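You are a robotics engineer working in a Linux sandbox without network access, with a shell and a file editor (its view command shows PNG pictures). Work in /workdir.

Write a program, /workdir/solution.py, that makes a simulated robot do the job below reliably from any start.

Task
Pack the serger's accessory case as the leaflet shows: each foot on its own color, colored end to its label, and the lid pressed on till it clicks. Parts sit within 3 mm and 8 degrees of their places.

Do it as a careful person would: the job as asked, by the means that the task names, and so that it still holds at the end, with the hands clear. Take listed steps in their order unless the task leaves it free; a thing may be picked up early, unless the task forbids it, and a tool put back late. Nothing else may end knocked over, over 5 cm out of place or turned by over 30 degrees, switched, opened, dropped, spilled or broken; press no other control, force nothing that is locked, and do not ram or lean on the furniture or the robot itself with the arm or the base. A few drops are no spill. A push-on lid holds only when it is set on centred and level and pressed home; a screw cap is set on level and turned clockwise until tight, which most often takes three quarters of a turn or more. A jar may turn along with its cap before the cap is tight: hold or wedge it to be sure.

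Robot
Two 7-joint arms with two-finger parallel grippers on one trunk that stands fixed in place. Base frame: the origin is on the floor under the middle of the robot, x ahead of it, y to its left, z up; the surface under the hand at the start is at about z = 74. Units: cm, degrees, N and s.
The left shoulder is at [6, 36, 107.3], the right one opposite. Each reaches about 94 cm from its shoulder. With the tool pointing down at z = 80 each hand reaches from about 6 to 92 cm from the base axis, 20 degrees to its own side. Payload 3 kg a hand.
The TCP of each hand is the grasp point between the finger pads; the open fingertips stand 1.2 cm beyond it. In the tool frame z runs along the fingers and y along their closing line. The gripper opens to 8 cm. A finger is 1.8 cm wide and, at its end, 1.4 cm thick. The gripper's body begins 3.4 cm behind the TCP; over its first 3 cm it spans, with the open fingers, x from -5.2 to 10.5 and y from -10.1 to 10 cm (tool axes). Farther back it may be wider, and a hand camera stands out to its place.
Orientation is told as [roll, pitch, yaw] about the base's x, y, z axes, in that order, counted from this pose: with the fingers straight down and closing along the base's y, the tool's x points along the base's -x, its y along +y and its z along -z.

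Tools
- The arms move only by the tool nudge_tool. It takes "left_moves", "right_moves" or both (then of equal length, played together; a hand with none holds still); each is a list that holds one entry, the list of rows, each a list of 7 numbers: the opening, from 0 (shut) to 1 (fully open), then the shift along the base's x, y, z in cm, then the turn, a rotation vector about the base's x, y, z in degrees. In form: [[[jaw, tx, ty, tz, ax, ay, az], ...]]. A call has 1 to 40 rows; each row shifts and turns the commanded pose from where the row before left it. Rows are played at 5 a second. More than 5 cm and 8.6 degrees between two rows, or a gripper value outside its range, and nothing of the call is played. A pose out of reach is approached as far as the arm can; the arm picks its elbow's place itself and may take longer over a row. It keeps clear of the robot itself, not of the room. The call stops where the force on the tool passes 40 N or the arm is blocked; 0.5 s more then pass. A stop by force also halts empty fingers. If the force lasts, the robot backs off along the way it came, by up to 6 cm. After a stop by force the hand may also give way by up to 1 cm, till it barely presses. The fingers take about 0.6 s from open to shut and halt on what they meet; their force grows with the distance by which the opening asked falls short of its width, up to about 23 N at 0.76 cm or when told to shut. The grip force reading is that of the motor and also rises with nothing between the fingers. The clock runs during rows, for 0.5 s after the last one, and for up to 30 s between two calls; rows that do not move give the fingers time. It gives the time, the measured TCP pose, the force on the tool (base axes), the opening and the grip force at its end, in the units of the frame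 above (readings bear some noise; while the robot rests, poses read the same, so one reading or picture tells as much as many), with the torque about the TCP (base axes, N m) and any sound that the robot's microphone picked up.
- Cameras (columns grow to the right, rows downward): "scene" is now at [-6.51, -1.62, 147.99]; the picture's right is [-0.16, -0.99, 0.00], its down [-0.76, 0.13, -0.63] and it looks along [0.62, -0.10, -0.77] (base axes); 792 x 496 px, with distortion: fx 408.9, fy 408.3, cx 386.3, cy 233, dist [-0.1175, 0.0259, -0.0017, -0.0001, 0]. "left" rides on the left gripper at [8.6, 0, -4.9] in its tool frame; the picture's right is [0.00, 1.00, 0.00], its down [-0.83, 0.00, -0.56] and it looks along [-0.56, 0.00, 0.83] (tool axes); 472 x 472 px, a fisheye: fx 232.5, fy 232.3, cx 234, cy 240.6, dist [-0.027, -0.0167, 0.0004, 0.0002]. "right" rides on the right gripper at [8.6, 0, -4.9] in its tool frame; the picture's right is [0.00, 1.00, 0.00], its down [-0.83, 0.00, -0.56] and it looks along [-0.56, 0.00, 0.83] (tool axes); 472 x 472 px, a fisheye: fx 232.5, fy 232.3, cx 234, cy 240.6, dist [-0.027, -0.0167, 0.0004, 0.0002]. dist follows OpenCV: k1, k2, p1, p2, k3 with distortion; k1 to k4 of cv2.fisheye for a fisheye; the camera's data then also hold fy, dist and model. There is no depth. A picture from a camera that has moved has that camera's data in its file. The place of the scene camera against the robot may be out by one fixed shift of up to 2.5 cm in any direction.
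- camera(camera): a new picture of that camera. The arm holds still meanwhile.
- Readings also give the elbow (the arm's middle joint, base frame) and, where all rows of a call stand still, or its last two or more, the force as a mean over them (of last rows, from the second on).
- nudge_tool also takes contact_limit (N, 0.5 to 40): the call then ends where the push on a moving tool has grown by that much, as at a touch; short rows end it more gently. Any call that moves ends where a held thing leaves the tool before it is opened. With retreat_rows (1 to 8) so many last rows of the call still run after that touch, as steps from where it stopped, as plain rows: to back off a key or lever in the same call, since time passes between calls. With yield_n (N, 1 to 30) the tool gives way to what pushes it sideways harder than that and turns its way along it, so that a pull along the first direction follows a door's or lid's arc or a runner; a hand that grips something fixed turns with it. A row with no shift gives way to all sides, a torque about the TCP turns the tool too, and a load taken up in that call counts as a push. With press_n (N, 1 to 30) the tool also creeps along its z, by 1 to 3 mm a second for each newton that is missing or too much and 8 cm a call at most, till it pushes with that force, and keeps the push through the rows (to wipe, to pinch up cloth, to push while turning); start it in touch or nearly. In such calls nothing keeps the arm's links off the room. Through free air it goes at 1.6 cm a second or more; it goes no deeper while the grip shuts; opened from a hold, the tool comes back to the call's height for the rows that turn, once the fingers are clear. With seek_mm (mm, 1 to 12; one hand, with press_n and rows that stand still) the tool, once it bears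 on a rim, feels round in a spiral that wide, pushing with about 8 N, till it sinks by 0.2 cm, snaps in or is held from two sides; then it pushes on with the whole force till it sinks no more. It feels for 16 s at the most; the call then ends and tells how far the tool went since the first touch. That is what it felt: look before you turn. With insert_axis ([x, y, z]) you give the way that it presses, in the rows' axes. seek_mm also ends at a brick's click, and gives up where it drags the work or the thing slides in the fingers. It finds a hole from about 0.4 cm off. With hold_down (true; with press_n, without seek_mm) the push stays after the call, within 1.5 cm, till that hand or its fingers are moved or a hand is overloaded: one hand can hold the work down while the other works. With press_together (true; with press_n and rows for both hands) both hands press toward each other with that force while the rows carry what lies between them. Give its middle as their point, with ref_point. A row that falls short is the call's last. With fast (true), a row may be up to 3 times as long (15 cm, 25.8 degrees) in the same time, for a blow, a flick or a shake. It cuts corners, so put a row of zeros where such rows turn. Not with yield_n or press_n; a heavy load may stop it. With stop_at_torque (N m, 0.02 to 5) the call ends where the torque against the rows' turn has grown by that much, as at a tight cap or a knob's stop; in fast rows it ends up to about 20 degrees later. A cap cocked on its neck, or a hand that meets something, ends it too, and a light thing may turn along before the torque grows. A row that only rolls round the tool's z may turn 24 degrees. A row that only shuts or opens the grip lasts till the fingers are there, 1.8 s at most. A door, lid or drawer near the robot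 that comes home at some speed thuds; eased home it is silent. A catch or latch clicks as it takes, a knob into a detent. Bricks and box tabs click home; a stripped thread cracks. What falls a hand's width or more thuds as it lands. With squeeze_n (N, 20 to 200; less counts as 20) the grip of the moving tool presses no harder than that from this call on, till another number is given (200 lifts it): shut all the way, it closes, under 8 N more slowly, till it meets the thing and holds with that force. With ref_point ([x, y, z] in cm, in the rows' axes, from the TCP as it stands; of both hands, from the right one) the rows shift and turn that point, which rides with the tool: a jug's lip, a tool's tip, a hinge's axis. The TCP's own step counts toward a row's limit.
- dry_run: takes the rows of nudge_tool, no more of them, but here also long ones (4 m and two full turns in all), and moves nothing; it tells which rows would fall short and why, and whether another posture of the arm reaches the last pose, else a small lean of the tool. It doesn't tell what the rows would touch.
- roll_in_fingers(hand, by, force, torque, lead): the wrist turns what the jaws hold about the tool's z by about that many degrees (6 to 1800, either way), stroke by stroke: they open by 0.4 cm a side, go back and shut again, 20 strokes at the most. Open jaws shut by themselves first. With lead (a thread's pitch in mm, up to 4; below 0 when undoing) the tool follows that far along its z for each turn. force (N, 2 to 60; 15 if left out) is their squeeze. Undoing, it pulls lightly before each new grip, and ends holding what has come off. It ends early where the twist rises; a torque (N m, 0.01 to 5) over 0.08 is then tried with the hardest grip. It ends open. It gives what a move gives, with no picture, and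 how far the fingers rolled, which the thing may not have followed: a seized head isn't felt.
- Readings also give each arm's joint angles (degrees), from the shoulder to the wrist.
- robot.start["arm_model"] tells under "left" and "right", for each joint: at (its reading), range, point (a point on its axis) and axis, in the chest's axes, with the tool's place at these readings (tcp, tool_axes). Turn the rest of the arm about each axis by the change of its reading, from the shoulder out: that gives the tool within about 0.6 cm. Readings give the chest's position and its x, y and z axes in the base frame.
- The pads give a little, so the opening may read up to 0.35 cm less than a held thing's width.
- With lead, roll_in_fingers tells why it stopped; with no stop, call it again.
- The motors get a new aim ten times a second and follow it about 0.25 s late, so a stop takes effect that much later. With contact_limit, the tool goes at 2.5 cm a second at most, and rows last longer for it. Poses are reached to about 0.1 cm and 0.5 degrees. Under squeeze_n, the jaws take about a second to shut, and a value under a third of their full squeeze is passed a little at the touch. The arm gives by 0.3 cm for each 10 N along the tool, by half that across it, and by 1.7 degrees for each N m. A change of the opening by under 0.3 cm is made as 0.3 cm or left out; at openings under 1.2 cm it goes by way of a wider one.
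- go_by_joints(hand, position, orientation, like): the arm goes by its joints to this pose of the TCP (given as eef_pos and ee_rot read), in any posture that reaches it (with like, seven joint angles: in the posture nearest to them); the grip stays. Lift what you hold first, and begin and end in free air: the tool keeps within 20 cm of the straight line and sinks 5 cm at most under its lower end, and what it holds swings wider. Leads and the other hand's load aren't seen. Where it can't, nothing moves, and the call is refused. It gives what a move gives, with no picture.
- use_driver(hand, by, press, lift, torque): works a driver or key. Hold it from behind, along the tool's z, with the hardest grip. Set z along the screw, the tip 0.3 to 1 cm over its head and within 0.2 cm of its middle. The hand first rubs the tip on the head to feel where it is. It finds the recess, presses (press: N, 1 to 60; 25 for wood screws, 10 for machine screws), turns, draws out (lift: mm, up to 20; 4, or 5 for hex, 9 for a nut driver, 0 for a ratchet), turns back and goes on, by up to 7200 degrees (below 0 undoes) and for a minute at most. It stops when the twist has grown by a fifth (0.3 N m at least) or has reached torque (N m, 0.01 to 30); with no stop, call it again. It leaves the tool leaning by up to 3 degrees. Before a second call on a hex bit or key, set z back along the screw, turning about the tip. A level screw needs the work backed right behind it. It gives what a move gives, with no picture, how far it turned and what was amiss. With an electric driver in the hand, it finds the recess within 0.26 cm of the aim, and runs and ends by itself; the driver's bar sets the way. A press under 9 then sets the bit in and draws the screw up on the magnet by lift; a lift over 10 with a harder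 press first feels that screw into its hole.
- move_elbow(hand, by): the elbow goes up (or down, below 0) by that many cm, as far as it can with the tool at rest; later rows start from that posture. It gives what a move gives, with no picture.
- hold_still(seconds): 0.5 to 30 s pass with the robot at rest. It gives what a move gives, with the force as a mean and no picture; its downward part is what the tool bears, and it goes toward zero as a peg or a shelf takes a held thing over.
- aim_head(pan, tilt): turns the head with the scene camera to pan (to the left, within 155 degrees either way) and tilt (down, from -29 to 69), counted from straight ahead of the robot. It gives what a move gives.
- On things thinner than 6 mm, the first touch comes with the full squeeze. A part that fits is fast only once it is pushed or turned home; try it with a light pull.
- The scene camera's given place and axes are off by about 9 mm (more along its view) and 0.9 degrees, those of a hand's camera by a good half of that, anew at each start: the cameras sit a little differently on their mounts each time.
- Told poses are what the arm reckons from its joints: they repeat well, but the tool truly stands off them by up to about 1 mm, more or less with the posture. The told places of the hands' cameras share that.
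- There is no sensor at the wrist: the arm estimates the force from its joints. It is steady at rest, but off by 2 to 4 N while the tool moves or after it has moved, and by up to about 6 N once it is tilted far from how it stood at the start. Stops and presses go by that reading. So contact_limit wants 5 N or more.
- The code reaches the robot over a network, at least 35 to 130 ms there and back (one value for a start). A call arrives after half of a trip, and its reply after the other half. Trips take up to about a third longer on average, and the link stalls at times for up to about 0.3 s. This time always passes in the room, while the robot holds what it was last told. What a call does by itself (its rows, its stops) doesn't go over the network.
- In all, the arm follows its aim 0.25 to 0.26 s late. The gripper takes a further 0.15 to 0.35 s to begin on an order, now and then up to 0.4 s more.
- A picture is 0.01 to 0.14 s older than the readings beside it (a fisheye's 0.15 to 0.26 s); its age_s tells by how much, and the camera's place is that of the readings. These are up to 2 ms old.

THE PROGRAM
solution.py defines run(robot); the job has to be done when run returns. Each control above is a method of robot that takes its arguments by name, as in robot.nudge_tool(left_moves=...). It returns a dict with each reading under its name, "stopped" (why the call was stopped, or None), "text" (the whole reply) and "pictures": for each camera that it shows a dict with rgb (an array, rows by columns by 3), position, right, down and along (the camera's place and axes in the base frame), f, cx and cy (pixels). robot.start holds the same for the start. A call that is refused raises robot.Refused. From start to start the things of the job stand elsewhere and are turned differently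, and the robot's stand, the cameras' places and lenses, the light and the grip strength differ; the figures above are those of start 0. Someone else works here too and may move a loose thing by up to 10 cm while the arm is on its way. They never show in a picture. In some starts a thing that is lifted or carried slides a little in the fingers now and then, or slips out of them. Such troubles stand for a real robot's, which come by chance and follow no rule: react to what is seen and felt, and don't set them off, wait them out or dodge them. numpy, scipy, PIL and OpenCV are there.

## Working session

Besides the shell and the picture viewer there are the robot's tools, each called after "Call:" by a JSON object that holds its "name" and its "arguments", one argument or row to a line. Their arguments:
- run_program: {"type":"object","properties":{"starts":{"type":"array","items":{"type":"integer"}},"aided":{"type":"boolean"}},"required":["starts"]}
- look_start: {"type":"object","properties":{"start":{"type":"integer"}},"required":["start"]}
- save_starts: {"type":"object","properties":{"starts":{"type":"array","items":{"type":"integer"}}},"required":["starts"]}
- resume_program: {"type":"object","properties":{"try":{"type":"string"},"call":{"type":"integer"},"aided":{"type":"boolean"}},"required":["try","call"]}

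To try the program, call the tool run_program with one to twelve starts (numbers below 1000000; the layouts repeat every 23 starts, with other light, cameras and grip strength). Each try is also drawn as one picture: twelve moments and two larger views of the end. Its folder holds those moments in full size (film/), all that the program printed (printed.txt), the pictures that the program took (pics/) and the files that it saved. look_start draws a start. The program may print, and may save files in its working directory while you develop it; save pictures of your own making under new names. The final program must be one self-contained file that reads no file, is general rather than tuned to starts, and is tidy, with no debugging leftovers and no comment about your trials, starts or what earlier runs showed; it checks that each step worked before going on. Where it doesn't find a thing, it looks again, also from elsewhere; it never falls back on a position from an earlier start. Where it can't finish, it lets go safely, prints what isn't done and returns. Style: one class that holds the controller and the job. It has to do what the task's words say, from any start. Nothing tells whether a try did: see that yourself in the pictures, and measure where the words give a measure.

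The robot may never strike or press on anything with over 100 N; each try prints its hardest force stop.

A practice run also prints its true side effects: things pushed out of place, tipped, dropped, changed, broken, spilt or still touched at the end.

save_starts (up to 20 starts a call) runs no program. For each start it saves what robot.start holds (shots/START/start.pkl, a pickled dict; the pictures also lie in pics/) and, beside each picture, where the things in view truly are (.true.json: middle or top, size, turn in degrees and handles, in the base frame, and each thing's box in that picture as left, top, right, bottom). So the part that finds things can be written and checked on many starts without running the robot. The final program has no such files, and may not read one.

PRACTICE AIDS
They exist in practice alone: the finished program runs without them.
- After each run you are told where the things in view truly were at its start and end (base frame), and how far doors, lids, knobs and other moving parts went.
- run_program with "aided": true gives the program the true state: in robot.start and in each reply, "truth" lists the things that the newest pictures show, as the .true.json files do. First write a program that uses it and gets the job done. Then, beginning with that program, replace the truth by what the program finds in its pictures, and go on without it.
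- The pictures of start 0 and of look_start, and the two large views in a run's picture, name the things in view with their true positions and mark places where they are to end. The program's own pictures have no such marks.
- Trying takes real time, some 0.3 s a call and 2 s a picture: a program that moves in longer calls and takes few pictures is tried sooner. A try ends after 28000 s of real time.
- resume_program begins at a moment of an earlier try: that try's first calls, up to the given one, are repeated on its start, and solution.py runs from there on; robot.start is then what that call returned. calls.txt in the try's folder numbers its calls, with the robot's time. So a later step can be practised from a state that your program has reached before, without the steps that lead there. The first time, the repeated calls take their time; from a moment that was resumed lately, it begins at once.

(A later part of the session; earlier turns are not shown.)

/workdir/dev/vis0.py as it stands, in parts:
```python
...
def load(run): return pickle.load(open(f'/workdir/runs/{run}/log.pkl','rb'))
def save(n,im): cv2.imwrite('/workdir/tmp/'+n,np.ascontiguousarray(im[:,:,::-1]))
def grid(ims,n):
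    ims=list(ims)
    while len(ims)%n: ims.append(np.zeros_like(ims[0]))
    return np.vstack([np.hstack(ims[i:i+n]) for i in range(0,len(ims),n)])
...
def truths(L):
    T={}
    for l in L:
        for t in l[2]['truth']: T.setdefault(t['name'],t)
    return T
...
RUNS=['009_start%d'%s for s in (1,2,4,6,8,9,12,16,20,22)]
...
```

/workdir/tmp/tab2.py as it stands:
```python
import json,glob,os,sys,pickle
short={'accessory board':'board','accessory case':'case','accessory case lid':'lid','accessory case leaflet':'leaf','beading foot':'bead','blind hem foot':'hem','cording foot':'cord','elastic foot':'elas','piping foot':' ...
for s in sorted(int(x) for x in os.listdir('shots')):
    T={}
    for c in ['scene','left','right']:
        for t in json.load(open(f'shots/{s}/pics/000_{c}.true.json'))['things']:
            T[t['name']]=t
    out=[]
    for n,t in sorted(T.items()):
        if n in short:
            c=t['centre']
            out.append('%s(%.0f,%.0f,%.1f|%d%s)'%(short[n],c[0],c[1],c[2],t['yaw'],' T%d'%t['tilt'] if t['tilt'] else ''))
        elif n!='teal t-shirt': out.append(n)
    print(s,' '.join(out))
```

```bash
cd /workdir && cat solution.py | head -150; python3 tmp/tab2.py; cat dev/t_search.py; cat dev/t_scene.py; ls runs dev tmp
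```

```text
import numpy as np, pickle, time, sys, os
from scipy.spatial.transform import Rotation as Rot
R0=np.diag([-1.,1,-1])
def rpy(r): return Rot.from_euler('xyz',r,degrees=True).as_matrix()@R0
class X:
    def __init__(s,robot):
        s.r=robot; s.last=dict(robot.start); s.log=[]; s.yaw={'left':0,'right':0}
    def pose(s,h): return np.array(s.last[h+'_eef_pos']), rpy(s.last[h+'_ee_rot'])
    def move(s,h,p,e,jaw=1,verbose=False,**kw):
        p0,Ra=s.pose(h); e0=np.array(s.last[h+'_ee_rot'],float); e=np.array(e,float)
        e0[2]+=360*np.round((s.yaw[h]-e0[2])/360)
        d=np.array(p)-p0
        n=int(max(1,np.ceil(np.linalg.norm(d)/4),np.ceil(np.linalg.norm(e-e0)/7.5)))
        rows=[]
        for i in range(n):
            Rb=rpy(e0+(e-e0)*(i+1)/n); rows.append([jaw,*(d/n),*Rot.from_matrix(Rb@Ra.T).as_rotvec(degrees=True)]); Ra=Rb
        rows+=[[jaw,0,0,0,0,0,0]]
        while rows:
            s.last=s.r.nudge_tool(**{h+'_moves':[[[float(v) for v in r] for r in rows[:40]]]},**kw); rows=rows[40:]
        s.yaw[h]=e[2]
        if verbose or s.last['stopped'] or np.linalg.norm(np.array(s.last[h+'_eef_pos'])-p)>0.4:
            print('move',h,np.round(p,2),e,s.last[h+'_eef_pos'],s.last[h+'_ee_rot'],s.last['stopped'],s.last[h+'_joint angles'],s.last[h+'_wrist_force'],s.last[h+'_grip_width'])
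    def pic(s,h,tag):
        r=s.r.camera(camera=h); s.last={**s.last,**r}
        s.log.append((tag,h,dict(s.last)))
    def view(s,h,c,yaw,off,z,tag):
        a=np.radians(yaw); d=np.array([np.cos(a),np.sin(a)])
        p=np.array(c[:2])+d*(8.6-off)
        s.move(h,[p[0],p[1],z],[0,0,yaw]); s.pic(h,tag)
    def done(s): pickle.dump(s.log,open('log.pkl','wb'))
START=int(os.getcwd().split('start')[-1].split('_')[0])
def run(robot):
    x=X(robot)
    T={t['name']:t for t in robot.start['truth']}
    c=np.array(T['accessory case']['centre']); bx=T['accessory board']['centre'][0]
    S={'left':np.array([6,36,107.3]),'right':np.array([6,-36,107.3])}; sg={'left':1,'right':-1}
    def ok(h,p,R):
        v=p-20.7*R[:,2]-S[h]; a=v@R[:,2]; b=np.linalg.norm(v-a*R[:,2]); return np.hypot(a,b-8.8)<70
    def look(h,at,e,dist,tag,xmax):
        d=at-S[h]; az=np.degrees(np.arctan2(d[1],d[0])); e=[e[0]*sg[h],e[1],az+e[2]*sg[h]]; R=rpy(e)
        p=at-R@[-.56,0,.83]*dist-R@[8.6,0,-4.9]; p[2]=max(p[2],83.5); p[0]=min(p[0],xmax)
        while not ok(h,p,R): p[:2]-=d[:2]/np.linalg.norm(d[:2])
        x.move(h,p,e); x.last=robot.nudge_tool(**{h+'_moves':[[[1,0,0,0,0,0,0]]*2]}); x.pic(h,tag)
    x.move('left',[48,20,100],[0,0,0]); x.move('right',[48,-22,100],[0,0,0]); x.pic('left','over'); x.pic('right','over')
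    if START==1:
        for ye in (0,-90,-180):
            x.move('left',[50,14,96],[0,0,ye])
            if ye==0: x.move('right',[50,-10,99],[0,-50,90])
            x.pic('right','hand')
        x.move('right',[48,-22,100],[0,0,0]); x.move('left',[48,20,100],[0,0,0])
    x.move('right',[38,-38,100],[0,0,0])
    for h in ('left','right'):
        for e in ([0,0,70],[25,0,20],[-22,0,20],[0,22,-40],[0,-18,-80],[0,0,-150],[0,0,0]):
            look(h,c+[0,0,1],e,21,'case',bx+6)
        for p in ([42,8],[42,38],[72,42],[72,15]) if h=='left' else ([70,-28],[42,-22]):
            x.move(h,[p[0],p[1],94],[0,0,0]); x.pic(h,'survey')
        for n,t in sorted(T.items(),key=lambda kv:kv[1]['centre'][1]*sg[h]):
            if n in('accessory case','accessory board','accessory case leaflet','teal t-shirt'): continue
            if (t['centre'][1]>-5)!=(h=='left'): continue
            for e in ([0,0,25],[0,0,-40]): look(h,np.array(t['centre']),e,15,n,bx+10 if t['centre'][1]<32 else 100)
        x.move(h,[*x.pose(h)[0][:2],88],[0,0,x.yaw[h]])
        x.move(h,[38,38*sg[h],100],[0,0,0])
    x.done()
0 board(66,-9,74.4|-90) case(61,-9,75.9|-90) lid(59,-34,77.7|161) bead(56,36,74.8|85) hem(68,17,75.6|135) cord(54,20,75.7|-150) elas(55,27,75.6|8) brush(76,-13,75.6|-86) ncase(72,-4,75.6|-79) ins(83,18,75.2|126 T13) oil(46,-10,74.8|45) pip(40,23,74.7|-130) ruf(62,24,75.7|161) thim(80,9,76.0|12)
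1 board(66,-9,74.4|-90) case(61,-11,75.9|101) leaf(94,-18,87.3|-92) lid(66,-36,77.7|0) bead(63,21,75.7|53) hem(37,13,74.7|-46) cord(56,6,75.7|-105) elas(79,30,75.2|-43 T15) brush(78,-11,75.6|-95) ncase(76,1,75.6|-95) ins(80,20,75.6|-67) oil(65,14,75.7|-8) pip(83,8,74.9|-154 T90) ruf(50,6,75.4|56 T18) thim(75,19,76.0|93)
2 board(66,5,74.4|-91) case(61,5,75.9|-91) leaf(94,4,87.3|-88) lid(60,-22,77.7|-35) bead(53,40,75.7|-12) hem(52,33,75.6|88) cord(48,50,74.8|-73) elas(66,51,74.7|131) brush(81,-5,75.6|-86) ncase(76,11,75.6|-33) ins(82,30,75.5|-77 T27) oil(32,27,74.8|-160) pip(74,35,75.6|120) ruf(61,37,75.7|68) thim(62,33,76.0|89)
3 board(66,-4,74.4|-90) case(61,-4,75.9|-90) leaf(94,-9,87.3|-91) lid(70,-37,77.7|7) bead(66,21,75.7|-23) hem(71,18,75.6|-27) cord(87,23,74.8|-64) elas(86,34,74.7|-22) brush(76,-13,75.6|83) ncase(76,6,75.6|-95) ins(66,42,74.7|-124) oil(45,4,74.8|14) pip(44,27,74.7|-44) ruf(64,32,75.7|96) thim(47,33,75.1|-78)
4 board(76,-10,74.4|-91) case(71,-10,75.9|-91) lid(76,-39,77.7|25) bead(93,24,75.3|-112 T15) hem(85,24,75.6|-48) cord(74,16,75.7|-32) elas(83,32,74.7|156) brush(84,-19,75.6|83) ncase(86,0,75.6|-96) ins(90,12,75.6|-131) oil(59,20,75.2|-96 T90) pip(60,28,75.2|-159 T22) ruf(82,14,75.7|-152) thim(62,36,75.1|86)
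5 board(66,-4,74.4|-89) case(63,-8,75.9|-95) leaf(94,-4,87.3|-89) lid(68,-32,77.7|179) bead(64,30,75.7|39) hem(57,34,75.4|-147 T20) cord(82,24,75.4|90 T17) elas(45,23,74.7|-82) brush(70,12,75.6|-179) ncase(75,6,75.6|-94) ins(72,36,75.3|108 T11) oil(53,23,75.7|-179) pip(57,9,75.6|-142) ruf(81,32,75.4|36 T22) thim(79,7,76.0|81)
6 board(66,1,74.4|-90) case(61,-3,75.9|-3) lid(74,-26,77.7|-92 T1) bead(68,34,75.7|126) hem(45,10,74.7|-26) cord(56,18,75.7|-62) elas(66,27,75.6|-161) brush(78,-1,75.6|-69) ncase(70,11,75.6|83) ins(88,24,74.7|47) oil(38,30,74.8|101) pip(80,17,75.6|162) ruf(45,31,74.8|93) thim(66,44,75.1|-42)
7 board(71,-4,74.4|-90) case(66,-4,75.9|-90) lid(71,-28,77.7|14) bead(69,34,75.7|-2) hem(82,33,75.6|111) cord(70,26,75.7|-41) elas(56,25,75.5|-54 T23) brush(81,-10,75.6|-139) ncase(78,6,75.6|135) ins(63,17,75.6|-73) oil(73,18,75.7|-105) pip(50,-2,74.7|31) ruf(61,35,75.3|112 T20) thim(44,4,75.1|145)
8 board(66,1,74.4|-88) case(61,1,75.9|-88) leaf(94,-3,87.3|-89) lid(60,-26,77.7|80) bead(51,40,75.3|27 T15) hem(62,40,75.3|56 T21) cord(72,31,75.7|87) elas(42,9,74.7|128) brush(78,23,75.6|-130) ncase(74,8,75.6|-45) ins(82,36,75.3|-137 T13) oil(72,40,75.6|-150 T18) pip(59,32,75.6|138) ruf(48,32,74.9|9 T90) thim(73,-8,76.0|125)
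9 board(66,-4,74.4|-90) case(61,-4,75.9|-90) lid(66,-30,77.7|0) bead(77,30,75.7|84) hem(57,18,75.6|-152) cord(91,15,74.8|-119) elas(53,40,74.7|-156) brush(47,6,74.7|51) ncase(72,-4,75.6|97) ins(79,-10,75.6|-147) oil(72,16,75.7|-12) pip(62,29,75.6|55) ruf(38,26,74.8|61) thim(83,16,74.8|-88 T96)
10 board(71,-4,74.4|-90) case(66,-4,75.9|-90) lid(71,-30,77.7|0) bead(61,22,75.7|-62) hem(74,15,75.6|12) cord(83,34,75.7|-74) elas(46,22,74.7|-170) brush(79,-5,75.6|-54) ncase(81,6,75.6|-95) ins(73,38,74.7|-174) oil(69,20,75.7|70) pip(70,28,75.6|174) ruf(58,12,75.7|-91) thim(41,20,75.1|-73)
11 board(66,-4,74.4|-90) case(61,-4,75.9|-90) leaf(94,-9,87.3|-89) lid(58,-32,77.7|108) bead(78,22,75.7|-57) hem(59,20,75.6|167) cord(77,33,75.7|152) elas(68,16,75.6|28) brush(79,-12,75.6|125) ncase(76,6,75.6|-95) ins(58,41,74.7|-9) oil(43,27,74.8|-122) pip(66,25,75.6|82) ruf(53,29,75.7|-136) thim(80,13,76.0|159)
12 board(76,1,74.4|-90) case(70,4,75.9|88) lid(79,-28,77.7|81) bead(58,31,74.8|98) hem(62,44,74.7|-10) cord(71,45,74.8|-62) elas(63,21,75.6|124) brush(93,22,74.7|82) ncase(87,10,75.6|27) ins(82,32,75.6|87) oil(74,34,75.7|134) pip(86,38,75.6|-13) ruf(93,36,75.3|46 T14) thim(58,7,75.1|-175)
13 board(71,1,74.4|-90) case(66,1,75.9|-90) lid(65,-29,77.7|-159) bead(54,29,74.9|175 T90) hem(83,19,75.6|-138) cord(69,19,75.7|79) elas(64,45,74.7|-88) brush(85,9,75.6|100) ncase(81,11,75.6|-95) ins(81,32,75.6|44) oil(66,31,75.7|-130) pip(78,20,75.6|-164) ruf(80,41,75.3|-142 T14) thim(70,37,76.0|-101)
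14 board(66,6,74.4|-90) case(61,6,75.9|-90) lid(66,-20,77.7|0) bead(69,23,75.7|-93) hem(73,36,75.6|-94) cord(52,48,74.8|176) elas(46,34,74.7|139) brush(77,-7,75.6|53) ncase(73,9,75.6|1) ins(59,38,75.6|-103) oil(85,34,74.8|84) pip(54,32,75.6|-77) ruf(35,35,74.8|-100) thim(91,28,75.1|-92)
15 board(66,5,74.4|-92) case(61,5,75.9|-92) lid(65,-21,77.7|-2) bead(79,20,75.7|-89) hem(57,33,75.6|-165) cord(50,42,75.3|-130 T15) elas(51,32,75.4|-30 T29) brush(77,-7,75.6|-66) ncase(76,15,75.6|-97) ins(65,41,75.6|60) oil(74,41,75.7|74) pip(87,28,74.7|162) ruf(89,36,74.8|19) thim(52,22,76.0|-137)
16 board(66,-10,74.4|-90) case(62,-9,75.9|-80) lid(66,-36,77.7|0) bead(48,30,74.8|29) hem(82,11,75.2|-69 T15) cord(70,16,75.7|-96) elas(56,27,75.6|27) brush(79,-12,75.6|-92) ncase(76,0,75.6|-95) ins(66,23,75.6|-130) oil(72,30,75.2|177 T30) pip(82,18,75.2|154 T18) ruf(42,23,74.8|-63) thim(62,15,76.0|137)
17 board(71,1,74.4|-90) case(66,1,75.9|-90) lid(69,-24,77.7|-176) bead(74,19,75.7|3) hem(60,30,75.6|128) cord(67,16,75.7|-89) elas(80,40,75.3|55 T20) brush(81,-3,75.6|-86) ncase(80,9,75.6|-144) ins(68,42,75.2|95 T9) oil(79,30,75.7|34) pip(94,28,74.7|-164) ruf(50,33,74.8|103) thim(65,25,76.0|34)
18 board(71,6,74.4|-90) case(66,6,75.9|-90) lid(65,-22,77.7|81) bead(76,34,75.7|-132) hem(94,36,74.7|-72) cord(79,22,75.7|-67) elas(57,36,75.6|-152) brush(77,-15,75.6|90) ncase(81,16,75.6|-95) ins(91,26,74.7|83) oil(66,46,75.2|41 T14) pip(68,23,75.6|177) ruf(54,51,74.8|9) thim(81,36,76.0|-78)
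19 board(66,6,74.4|-90) case(61,6,75.9|-90) lid(69,-21,77.7|4) bead(80,22,75.7|-67) hem(49,31,74.9|35 T90) cord(72,24,75.7|-44) elas(62,50,74.7|169) brush(74,-6,75.6|-57) ncase(74,11,75.6|4) ins(81,30,75.6|-165) oil(82,40,75.7|-15) pip(45,14,74.7|141) ruf(68,43,75.7|46) thim(62,40,76.0|-113)
20 board(66,6,74.4|-90) case(61,6,75.9|-90) leaf(94,-3,87.3|-91) lid(62,-22,77.7|83) bead(80,46,74.8|-71) hem(71,-0,75.6|-2) cord(40,12,74.8|149) elas(64,45,75.3|53 T21) brush(77,-17,75.6|93) ncase(73,12,75.6|-92) ins(84,40,75.2|17 T9) oil(88,23,74.8|38) pip(52,30,75.6|-160) ruf(80,22,75.7|26) thim(80,10,76.0|-22)
21 board(67,-12,74.4|-90) case(62,-12,75.9|-90) lid(58,-40,77.7|-17) bead(60,17,75.7|144) hem(66,6,75.6|174) cord(62,28,75.4|1 T17) elas(50,8,75.2|105 T13) brush(76,-34,75.6|-101) ncase(74,-10,75.6|-145) ins(80,25,75.6|-109) oil(53,21,75.7|-123) pip(81,12,75.6|14) ruf(77,0,75.7|-48) thim(78,-23,76.0|-158)
22 board(66,6,74.4|-90) case(61,6,75.9|-90) lid(52,-22,77.5|88 T4) bead(50,39,75.3|-74 T15) hem(88,29,74.7|135) cord(80,30,75.7|-20) elas(45,10,74.7|-156) brush(78,-7,75.6|51) ncase(76,16,75.6|-95) ins(62,46,75.2|34 T9) oil(45,33,74.8|-161) pip(67,40,75.6|-78) ruf(76,38,75.7|173) thim(80,1,76.0|-41)
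23 board(66,-9,74.4|-90) case(61,-9,75.9|-90) lid(59,-34,77.7|161) bead(56,36,74.8|85) hem(68,17,75.6|135) cord(54,20,75.7|-150) elas(55,27,75.6|8) brush(76,-13,75.6|-86) ncase(72,-4,75.6|-79) ins(83,18,75.2|126 T13) oil(46,-10,74.8|45) pip(40,23,74.7|-130) ruf(62,24,75.7|161) thim(80,9,76.0|12)
24 board(66,-9,74.4|-90) case(61,-11,75.9|101) lid(66,-36,77.7|0) bead(63,21,75.7|53) hem(37,13,74.7|-46) cord(56,6,75.7|-105) elas(79,30,75.2|-43 T15) brush(78,-11,75.6|-95) ncase(76,1,75.6|-95) ins(80,20,75.6|-67) oil(65,14,75.7|-8) pip(83,8,74.9|-154 T90) ruf(50,6,75.4|56 T18) thim(75,19,76.0|93)
25 board(66,5,74.4|-91) case(61,5,75.9|-91) lid(60,-22,77.7|-35) bead(53,40,75.7|-12) hem(52,33,75.6|88) cord(48,50,74.8|-73) elas(66,51,74.7|131) brush(81,-5,75.6|-86) ncase(76,11,75.6|-33) ins(82,30,75.5|-77 T27) oil(32,27,74.8|-160) pip(74,35,75.6|120) ruf(61,37,75.7|68) thim(62,33,76.0|89)
exec(open('/workdir/dev/vis0.py').read())
C=mounts(); ims=[]
for run in RUNS[int(sys.argv[1])::2]:
  L=load(run); T=truths(L); b=T['accessory board']; B=pose_of([*b['centre'][:2],74],[0,0,b['yaw']+90])
  for n,p in PART.items():
    V=[mkview(r,h,C[run,h][0],C[run,h][2]) for tag,h,r in L if tag==n]; V=[screened(v,fingers(v.tool,8)) for v in V]
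    t=time.time(); c=np.array(T[n]['centre'])
    pl=[q for q,a in patches(V[0],p.mark,75.5) if norm(q[:2]-c[:2])<4 and a>.3]
    if not pl: print(run,n,'NO PATCH'); continue
    w,P0=search(p,pl[0],V,[(MAT,B)]); t1=time.time()-t
    P=fit(p.model,P0,V,[.3,.3,.3,8,8,8]); 
    mid=(p.model.low+p.model.high)/2; e=carry(P,mid)-c; e0=carry(P0,mid)-c
    dy=(heading(P[:3,0])-T[n]['yaw']-(90 if 'foot' in n else 0)+180)%360-180
    if n=='needle case': dy=(dy+90)%180-90
    if n=='thimble': dy=0
    bad=norm(e)>.35 or abs(angle(P[:3,2],Z)-T[n]['tilt'])>4 or abs(dy)>4
    print('BAD' if bad else 'ok ',run[9:],n,'d%.0f w%.1f ag%.2f'%(norm(V[0].camera[:3,3]-c),w,agreement(p.model,P,V)),e0.round(1),e.round(2),'tilt',T[n]['tilt'],round(angle(P0[:3,2],Z)),round(angle(P[:3,2],Z),1),'dyaw %.1f t%.1f'%(dy,t1))
    if bad: ims+=[crop(v,c,(30+4*p.model.high[0]**1.5)*15/norm(v.camera[:3,3]-c),236,p.model,P,gain=1.4) for v in V]
if ims: save('a%s.png'%sys.argv[1],grid(ims,8))
exec(open('/workdir/dev/vis0.py').read())
C=mounts(); ims=[]; lobs=[]; fobs=[]
for run in RUNS:
  L=load(run); T=truths(L); b=T['accessory board']; B=pose_of([*b['centre'][:2],74],[0,0,b['yaw']+90])
  print(run)
  for tag,h,r in L[:2]:
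    v=mkview(r,h,MOUNT); v=screened(v,fingers(v.tool,8)); t=time.time()
    for pl,a in patches(v,'purple',76.6)[:2]:
        w,P=search(EMPTY_CASE,pl,[v],[(MAT,pose_of([*pl[:2],74]))])
        print('  case',h,'area %.1f w %.0f ag %.2f'%(a,w,agreement(CASE,P,[v])),np.r_[change(truth_pose(T['accessory case']),P)][[0,1,5]].round(1),round(time.time()-t,1))
  V=[mkview(r,h,C[run,h][0],C[run,h][2]) for tag,h,r in L if tag in('survey','over')]; V=[screened(v,fingers(v.tool,8)) for v in V]
  t=time.time(); M=find_mat(V,np.array(T['accessory case']['centre'])); print('  mat',np.r_[change(B,M)][[0,1,5]],round(time.time()-t,1))
  t=time.time(); F=find_leaflet(V,M); lf=T.get('accessory case leaflet'); print('  leaflet',carry(F,[9.65,0,0]),heading(F[:3,0]),lf and (lf['centre'],lf['yaw']+90),round(time.time()-t,1))
  fobs+=[(F,v) for v in V]
  Vl=[mkview(r,h,C[run,h][0],C[run,h][2]) for tag,h,r in L if tag=='accessory case lid']; Vl=[screened(v,fingers(v.tool,8)+[(CASE,C[run,'left'][1])]) for v in Vl]
  for pl,a in patches(Vl[0],'wood',80)[:2]:
    if a<2: continue
    w,P=search(LID,pl,Vl,[(MAT,M)]); P=fit(LID.model,P,Vl,[.5,.5,.1,2,2,4]); d=np.r_[change(truth_pose(T['accessory case lid']),P)]
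    print('  lid area %.1f w %.1f ag %.2f'%(a,w,agreement(LID.model,P,Vl)),carry(P,[0,0,2.8])-T['accessory case lid']['centre'],(heading(P[:3,0])-T['accessory case lid']['yaw']+90)%180-90,angle(P[:3,2],Z))
    if w>5: lobs+=[(P,v) for v in Vl]
  if len(ims)<6: ims+=[crop(Vl[0],P[:3,3]+[0,0,3],200,620,LID.model,P),crop(V[5],F[:3,3],150,620,LEAFLET,F)]
bounds_report(LID.model,lobs)
save('a.png',grid(ims,3))
dev:
ba.py
cal.py
cam.py
colours.py
core0.py
dims.py
explore_head.py
t_scene.py
t_search.py
v1.py
v2.py
v3.py
v4.py
v5.py
vis0.py

runs:
002_start1
004_start0
005_start0
006_start0
006_start13
006_start4
006_start7
006_start9
007_start0
008_start0
009_start1
009_start12
009_start16
009_start2
009_start20
009_start22
009_start4
009_start6
009_start8
009_start9

tmp:
a.png
a0.png
a1.png
b.png
c.png
calib.pkl
colours.pkl
deltas.pkl
o0.txt
o1.txt
tab.py
tab2.py
v.py
```

View /workdir/start0/pics/000_scene.png

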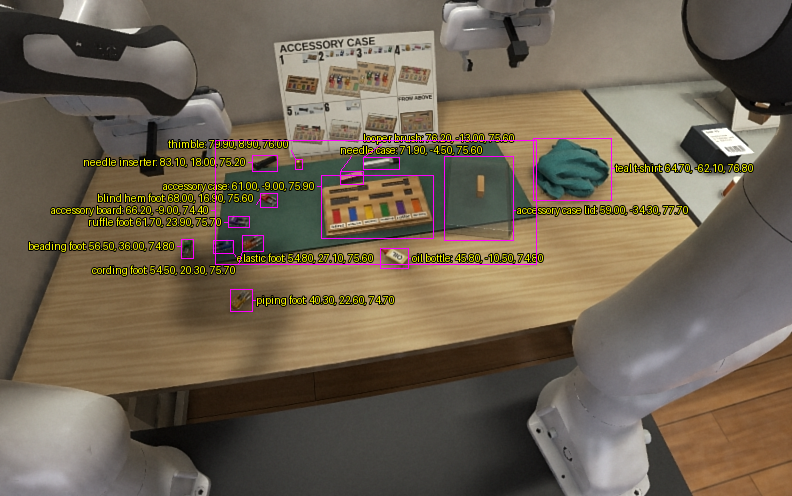

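```bash
cd /workdir && df -h . | tail -1; ls runs/007_start0 runs/007_start0/pics | head -30; head -c 5000 runs/008_start0/printed.txt; echo; grep -n -i "short" runs/*/printed.txt | cut -c1-420 | head -8; python3 -c "
import pickle
s=pickle.load(open('shots/0/start.pkl','rb')); print(list(s)); print([(j['at'],j['range']) for j in s['arm_model']['left']['joints']] if 'joints' in s['arm_model']['left'] else s['arm_model']['left'])"
```

```text
/dev/vda        252G  2.2G   79G   3% /
runs/007_start0:
calls.txt
film
film.png
log.pkl
pics
printed.txt
solution.py

runs/007_start0/pics:
000_left.json
000_left.png
000_right.json
000_right.png
000_scene.json
000_scene.png
004_left.json
004_left.png
006_left.json
006_left.png
008_left.json
008_left.png
011_left.json
011_left.png
013_left.json
013_left.png
016_left.json
016_left.png
019_left.json
019_left.png
   [0.0, 0.0, -0.3] {} -> [60.96, -8.99, 81.77] [-0.8, 0.1, -1.9] 1.58 None {} []
   [0.0, 0.0, -0.3] {} -> [60.98, -9.01, 81.53] [0.2, 0.2, -0.3] 1.58 None {} []
   [0.0, 0.0, -0.3] {} -> [61.0, -8.99, 81.52] [-1.3, -0.3, 5.7] 1.58 None {} []
   [0.0, 0.0, -0.3] {} -> [61.01, -8.98, 81.51] [-1.6, -2.1, 11.5] 1.58 None {} []
   [0.0, 0.0, -0.3] {} -> [60.99, -9.02, 81.43] [-6.1, -5.3, 18.3] 1.58 None {'heard': 'snap'} ['heard: snap']
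   [0.0, 0.0, -0.3] {} -> [60.99, -9.02, 81.43] [-6.9, -4.9, 22.9] 1.58 None {} []
   [0.0, 0.0, -0.3] {} -> [61.0, -9.01, 81.42] [-9.3, -6.2, 29.2] 1.58 None {} []
   [0.0, 0.0, 1.2] {} -> [60.99, -9.01, 81.43] [0.8, -0.6, 3.9] 1.58 None {} []
   [0.0, 0.0, 0.6] {} -> [60.84, -9.02, 81.5] [1.3, 0.1, -6.9] 1.58 None {} []
   [0.0, 0.0, 0.4] {} -> [60.93, -9.03, 81.99] [0.4, 0.5, -9.5] 1.58 None {} []
[('accessory case', [60.9, -9.0, 76.5]), ('needle case', [71.9, -4.5, 75.6]), ('accessory case lid', [60.9, -9.0, 79.5]), ('accessory case leaflet', [93.4, -10.1, 87.3])]
   [0.0, 0.0, -0.3] {'contact_limit': 6} -> [60.95, -9.02, 81.43] [-2.0, 0.0, -4.6] 1.58 stopped in row 4 (right hand): the force on the tool changed by as much as was asked; the commanded pose now lies on the row's line, as far along as the tool got {} ["stopped in row 4 (right hand): the force on the tool changed by as much as was asked; the commanded pose now lies on the row's line, as far along as the tool got"]
   [0, 0, 0] {} -> [60.95, -9.03, 81.43] [-0.3, 0.3, -7.1] 1.58 None {} []
   [0.0, 0.0, 0.1] {} -> [60.95, -9.04, 81.48] [1.3, 0.9, -8.6] 1.58 None {} []

runs/007_start0/printed.txt:40:{'stopped': None, 'text': 'left hand would fall short: row 1 (row 1: the arm is stretched; short by 11.1 cm and 0.0 degrees; no clear posture reaches the last pose from here)', 'left hand would fall short': 'row 1 (row 1: the arm is stretched; short by 11.1 cm and 0.0 degrees; no clear posture reaches the last pose from here)', 'truth': [{'name': 'accessory case', 'centre': [61.0, -9.0,
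['stopped', 'text', 'time', 'left_eef_pos', 'left_ee_rot', 'left_wrist_force', 'left_torque', 'left_grip_width', 'left_gripper_force', 'left_joint angles', 'left_elbow', 'right_eef_pos', 'right_ee_rot', 'right_wrist_force', 'right_torque', 'right_grip_width', 'right_gripper_force', 'right_joint angles', 'right_elbow', 'chest position', 'chest axes', 'head pan, tilt', 'pictures', 'arm_model']
{'at': [7.85, -14.04, 5.88, 138.36, 1.72, 55.68, 12.55], 'range': [[-164.0, 164.0], [-99.0, 99.0], [-164.0, 164.0], [6.0, 174.0], [-164.0, 164.0], [-33.0, 179.0], [-209.0, 119.0]], 'point': [[6.0, 36.0, 0.0], [6.0, 36.0, 0.0], [-1.59, 37.05, 30.66], [6.18, 35.12, 32.65], [41.6, 26.96, 17.77], [41.6, 26.96, 17.77], [50.18, 25.05, 7.06]], 'axis': [[0.0, 0.0, -1.0], [0.1366, 0.9906, 0.0], [0.2403, -0.0331, -0.9701], [0.2343, 0.9719, 0.0248], [-0.8055, 0.1797, 0.5647], [0.2178, 0.976, 0.0001], [0.001, -0.0003, 1.0]], 'slides': [False, False, False, False, False, False, False], 'tcp': [50.17, 25.05, -2.94], 'tool_axes': [[-1.0, 0.0006, 0.001], [0.0006, 1.0, 0.0003], [-0.001, 0.0003, -1.0]]}
```

```bash
cd /workdir && cat > tmp/e.py <<'E'
exec(open('/workdir/dev/vis0.py').read())
for run in RUNS[:5]:
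    L=load(run); e=np.array([r['left_elbow'] for t,h,r in L if h=='left']); j=np.array([r['left_joint angles'] for t,h,r in L if h=='left'])
    print(run,'elbow y max',e[e[:,1].argmax()],'j',j.min(0),j.max(0))
L=load('009_start12'); T=truths(L)
for n in ('accessory case leaflet','looper brush','accessory board','ruffle foot'): print(n,{k:v for k,v in T[n].items() if k!='box'})
ims=[r['pictures'][h]['rgb'] for t,h,r in L if t=='looper brush']+[r['pictures'][h]['rgb'] for t,h,r in L if t=='survey'][3:4]
save('a.png',grid(ims,3))
E
python3 tmp/e.py
```

```text
009_start1 elbow y max [ 27.79  39.78 131.41] j [ -13.5  -19.9    0.5   53.6  -45.1   17.4 -131.7] [ 41.2  62.9  50.2 161.6   5.   91.9  79.7]
009_start2 elbow y max [ 31.1   42.91 126.99] j [-145.   -62.8   14.2   74.5  -45.8   23.8 -124.9] [ 25.1  54.9 130.9 173.7  65.6  79.6  80.4]
009_start4 elbow y max [ 27.91  38.12 131.48] j [  -6.2  -19.6   -5.6   53.4  -37.7   30.1 -137.8] [ 41.6  65.8  41.5 161.6   5.   89.5  75.2]
009_start6 elbow y max [ 28.42  41.19 130.5 ] j [ -17.9  -20.    -3.6   54.   -45.6   14.5 -127.4] [ 34.6  64.7  53.1 168.4   5.5  84.9  79.3]
009_start8 elbow y max [ 31.6   40.39 127.09] j [ -21.3  -20.1   -1.7   68.3  -41.8   20.1 -128. ] [ 32.8  55.8  50.6 161.7  10.5  81.2  77.8]
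accessory case leaflet {'name': 'accessory case leaflet', 'centre': [104.0, -7.2, 87.3], 'size': [42.0, 19.3, 26.5], 'yaw': -89.0, 'tilt': 0, 'foot_top_z': [74.0, 100.5]}
looper brush {'name': 'looper brush', 'centre': [93.1, 22.2, 74.7], 'size': [9.6, 1.8, 1.4], 'yaw': 82.0, 'tilt': 0, 'foot_top_z': [74.0, 75.4]}
accessory board {'name': 'accessory board', 'centre': [76.2, 1.0, 74.4], 'size': [76.0, 30.0, 0.9], 'yaw': -90.0, 'tilt': 0, 'foot_top_z': [74.0, 74.9]}
ruffle foot {'name': 'ruffle foot', 'centre': [92.9, 35.9, 75.3], 'size': [1.8, 4.4, 1.6], 'yaw': 46.0, 'tilt': 14, 'foot_top_z': [74.0, 76.6]}
```

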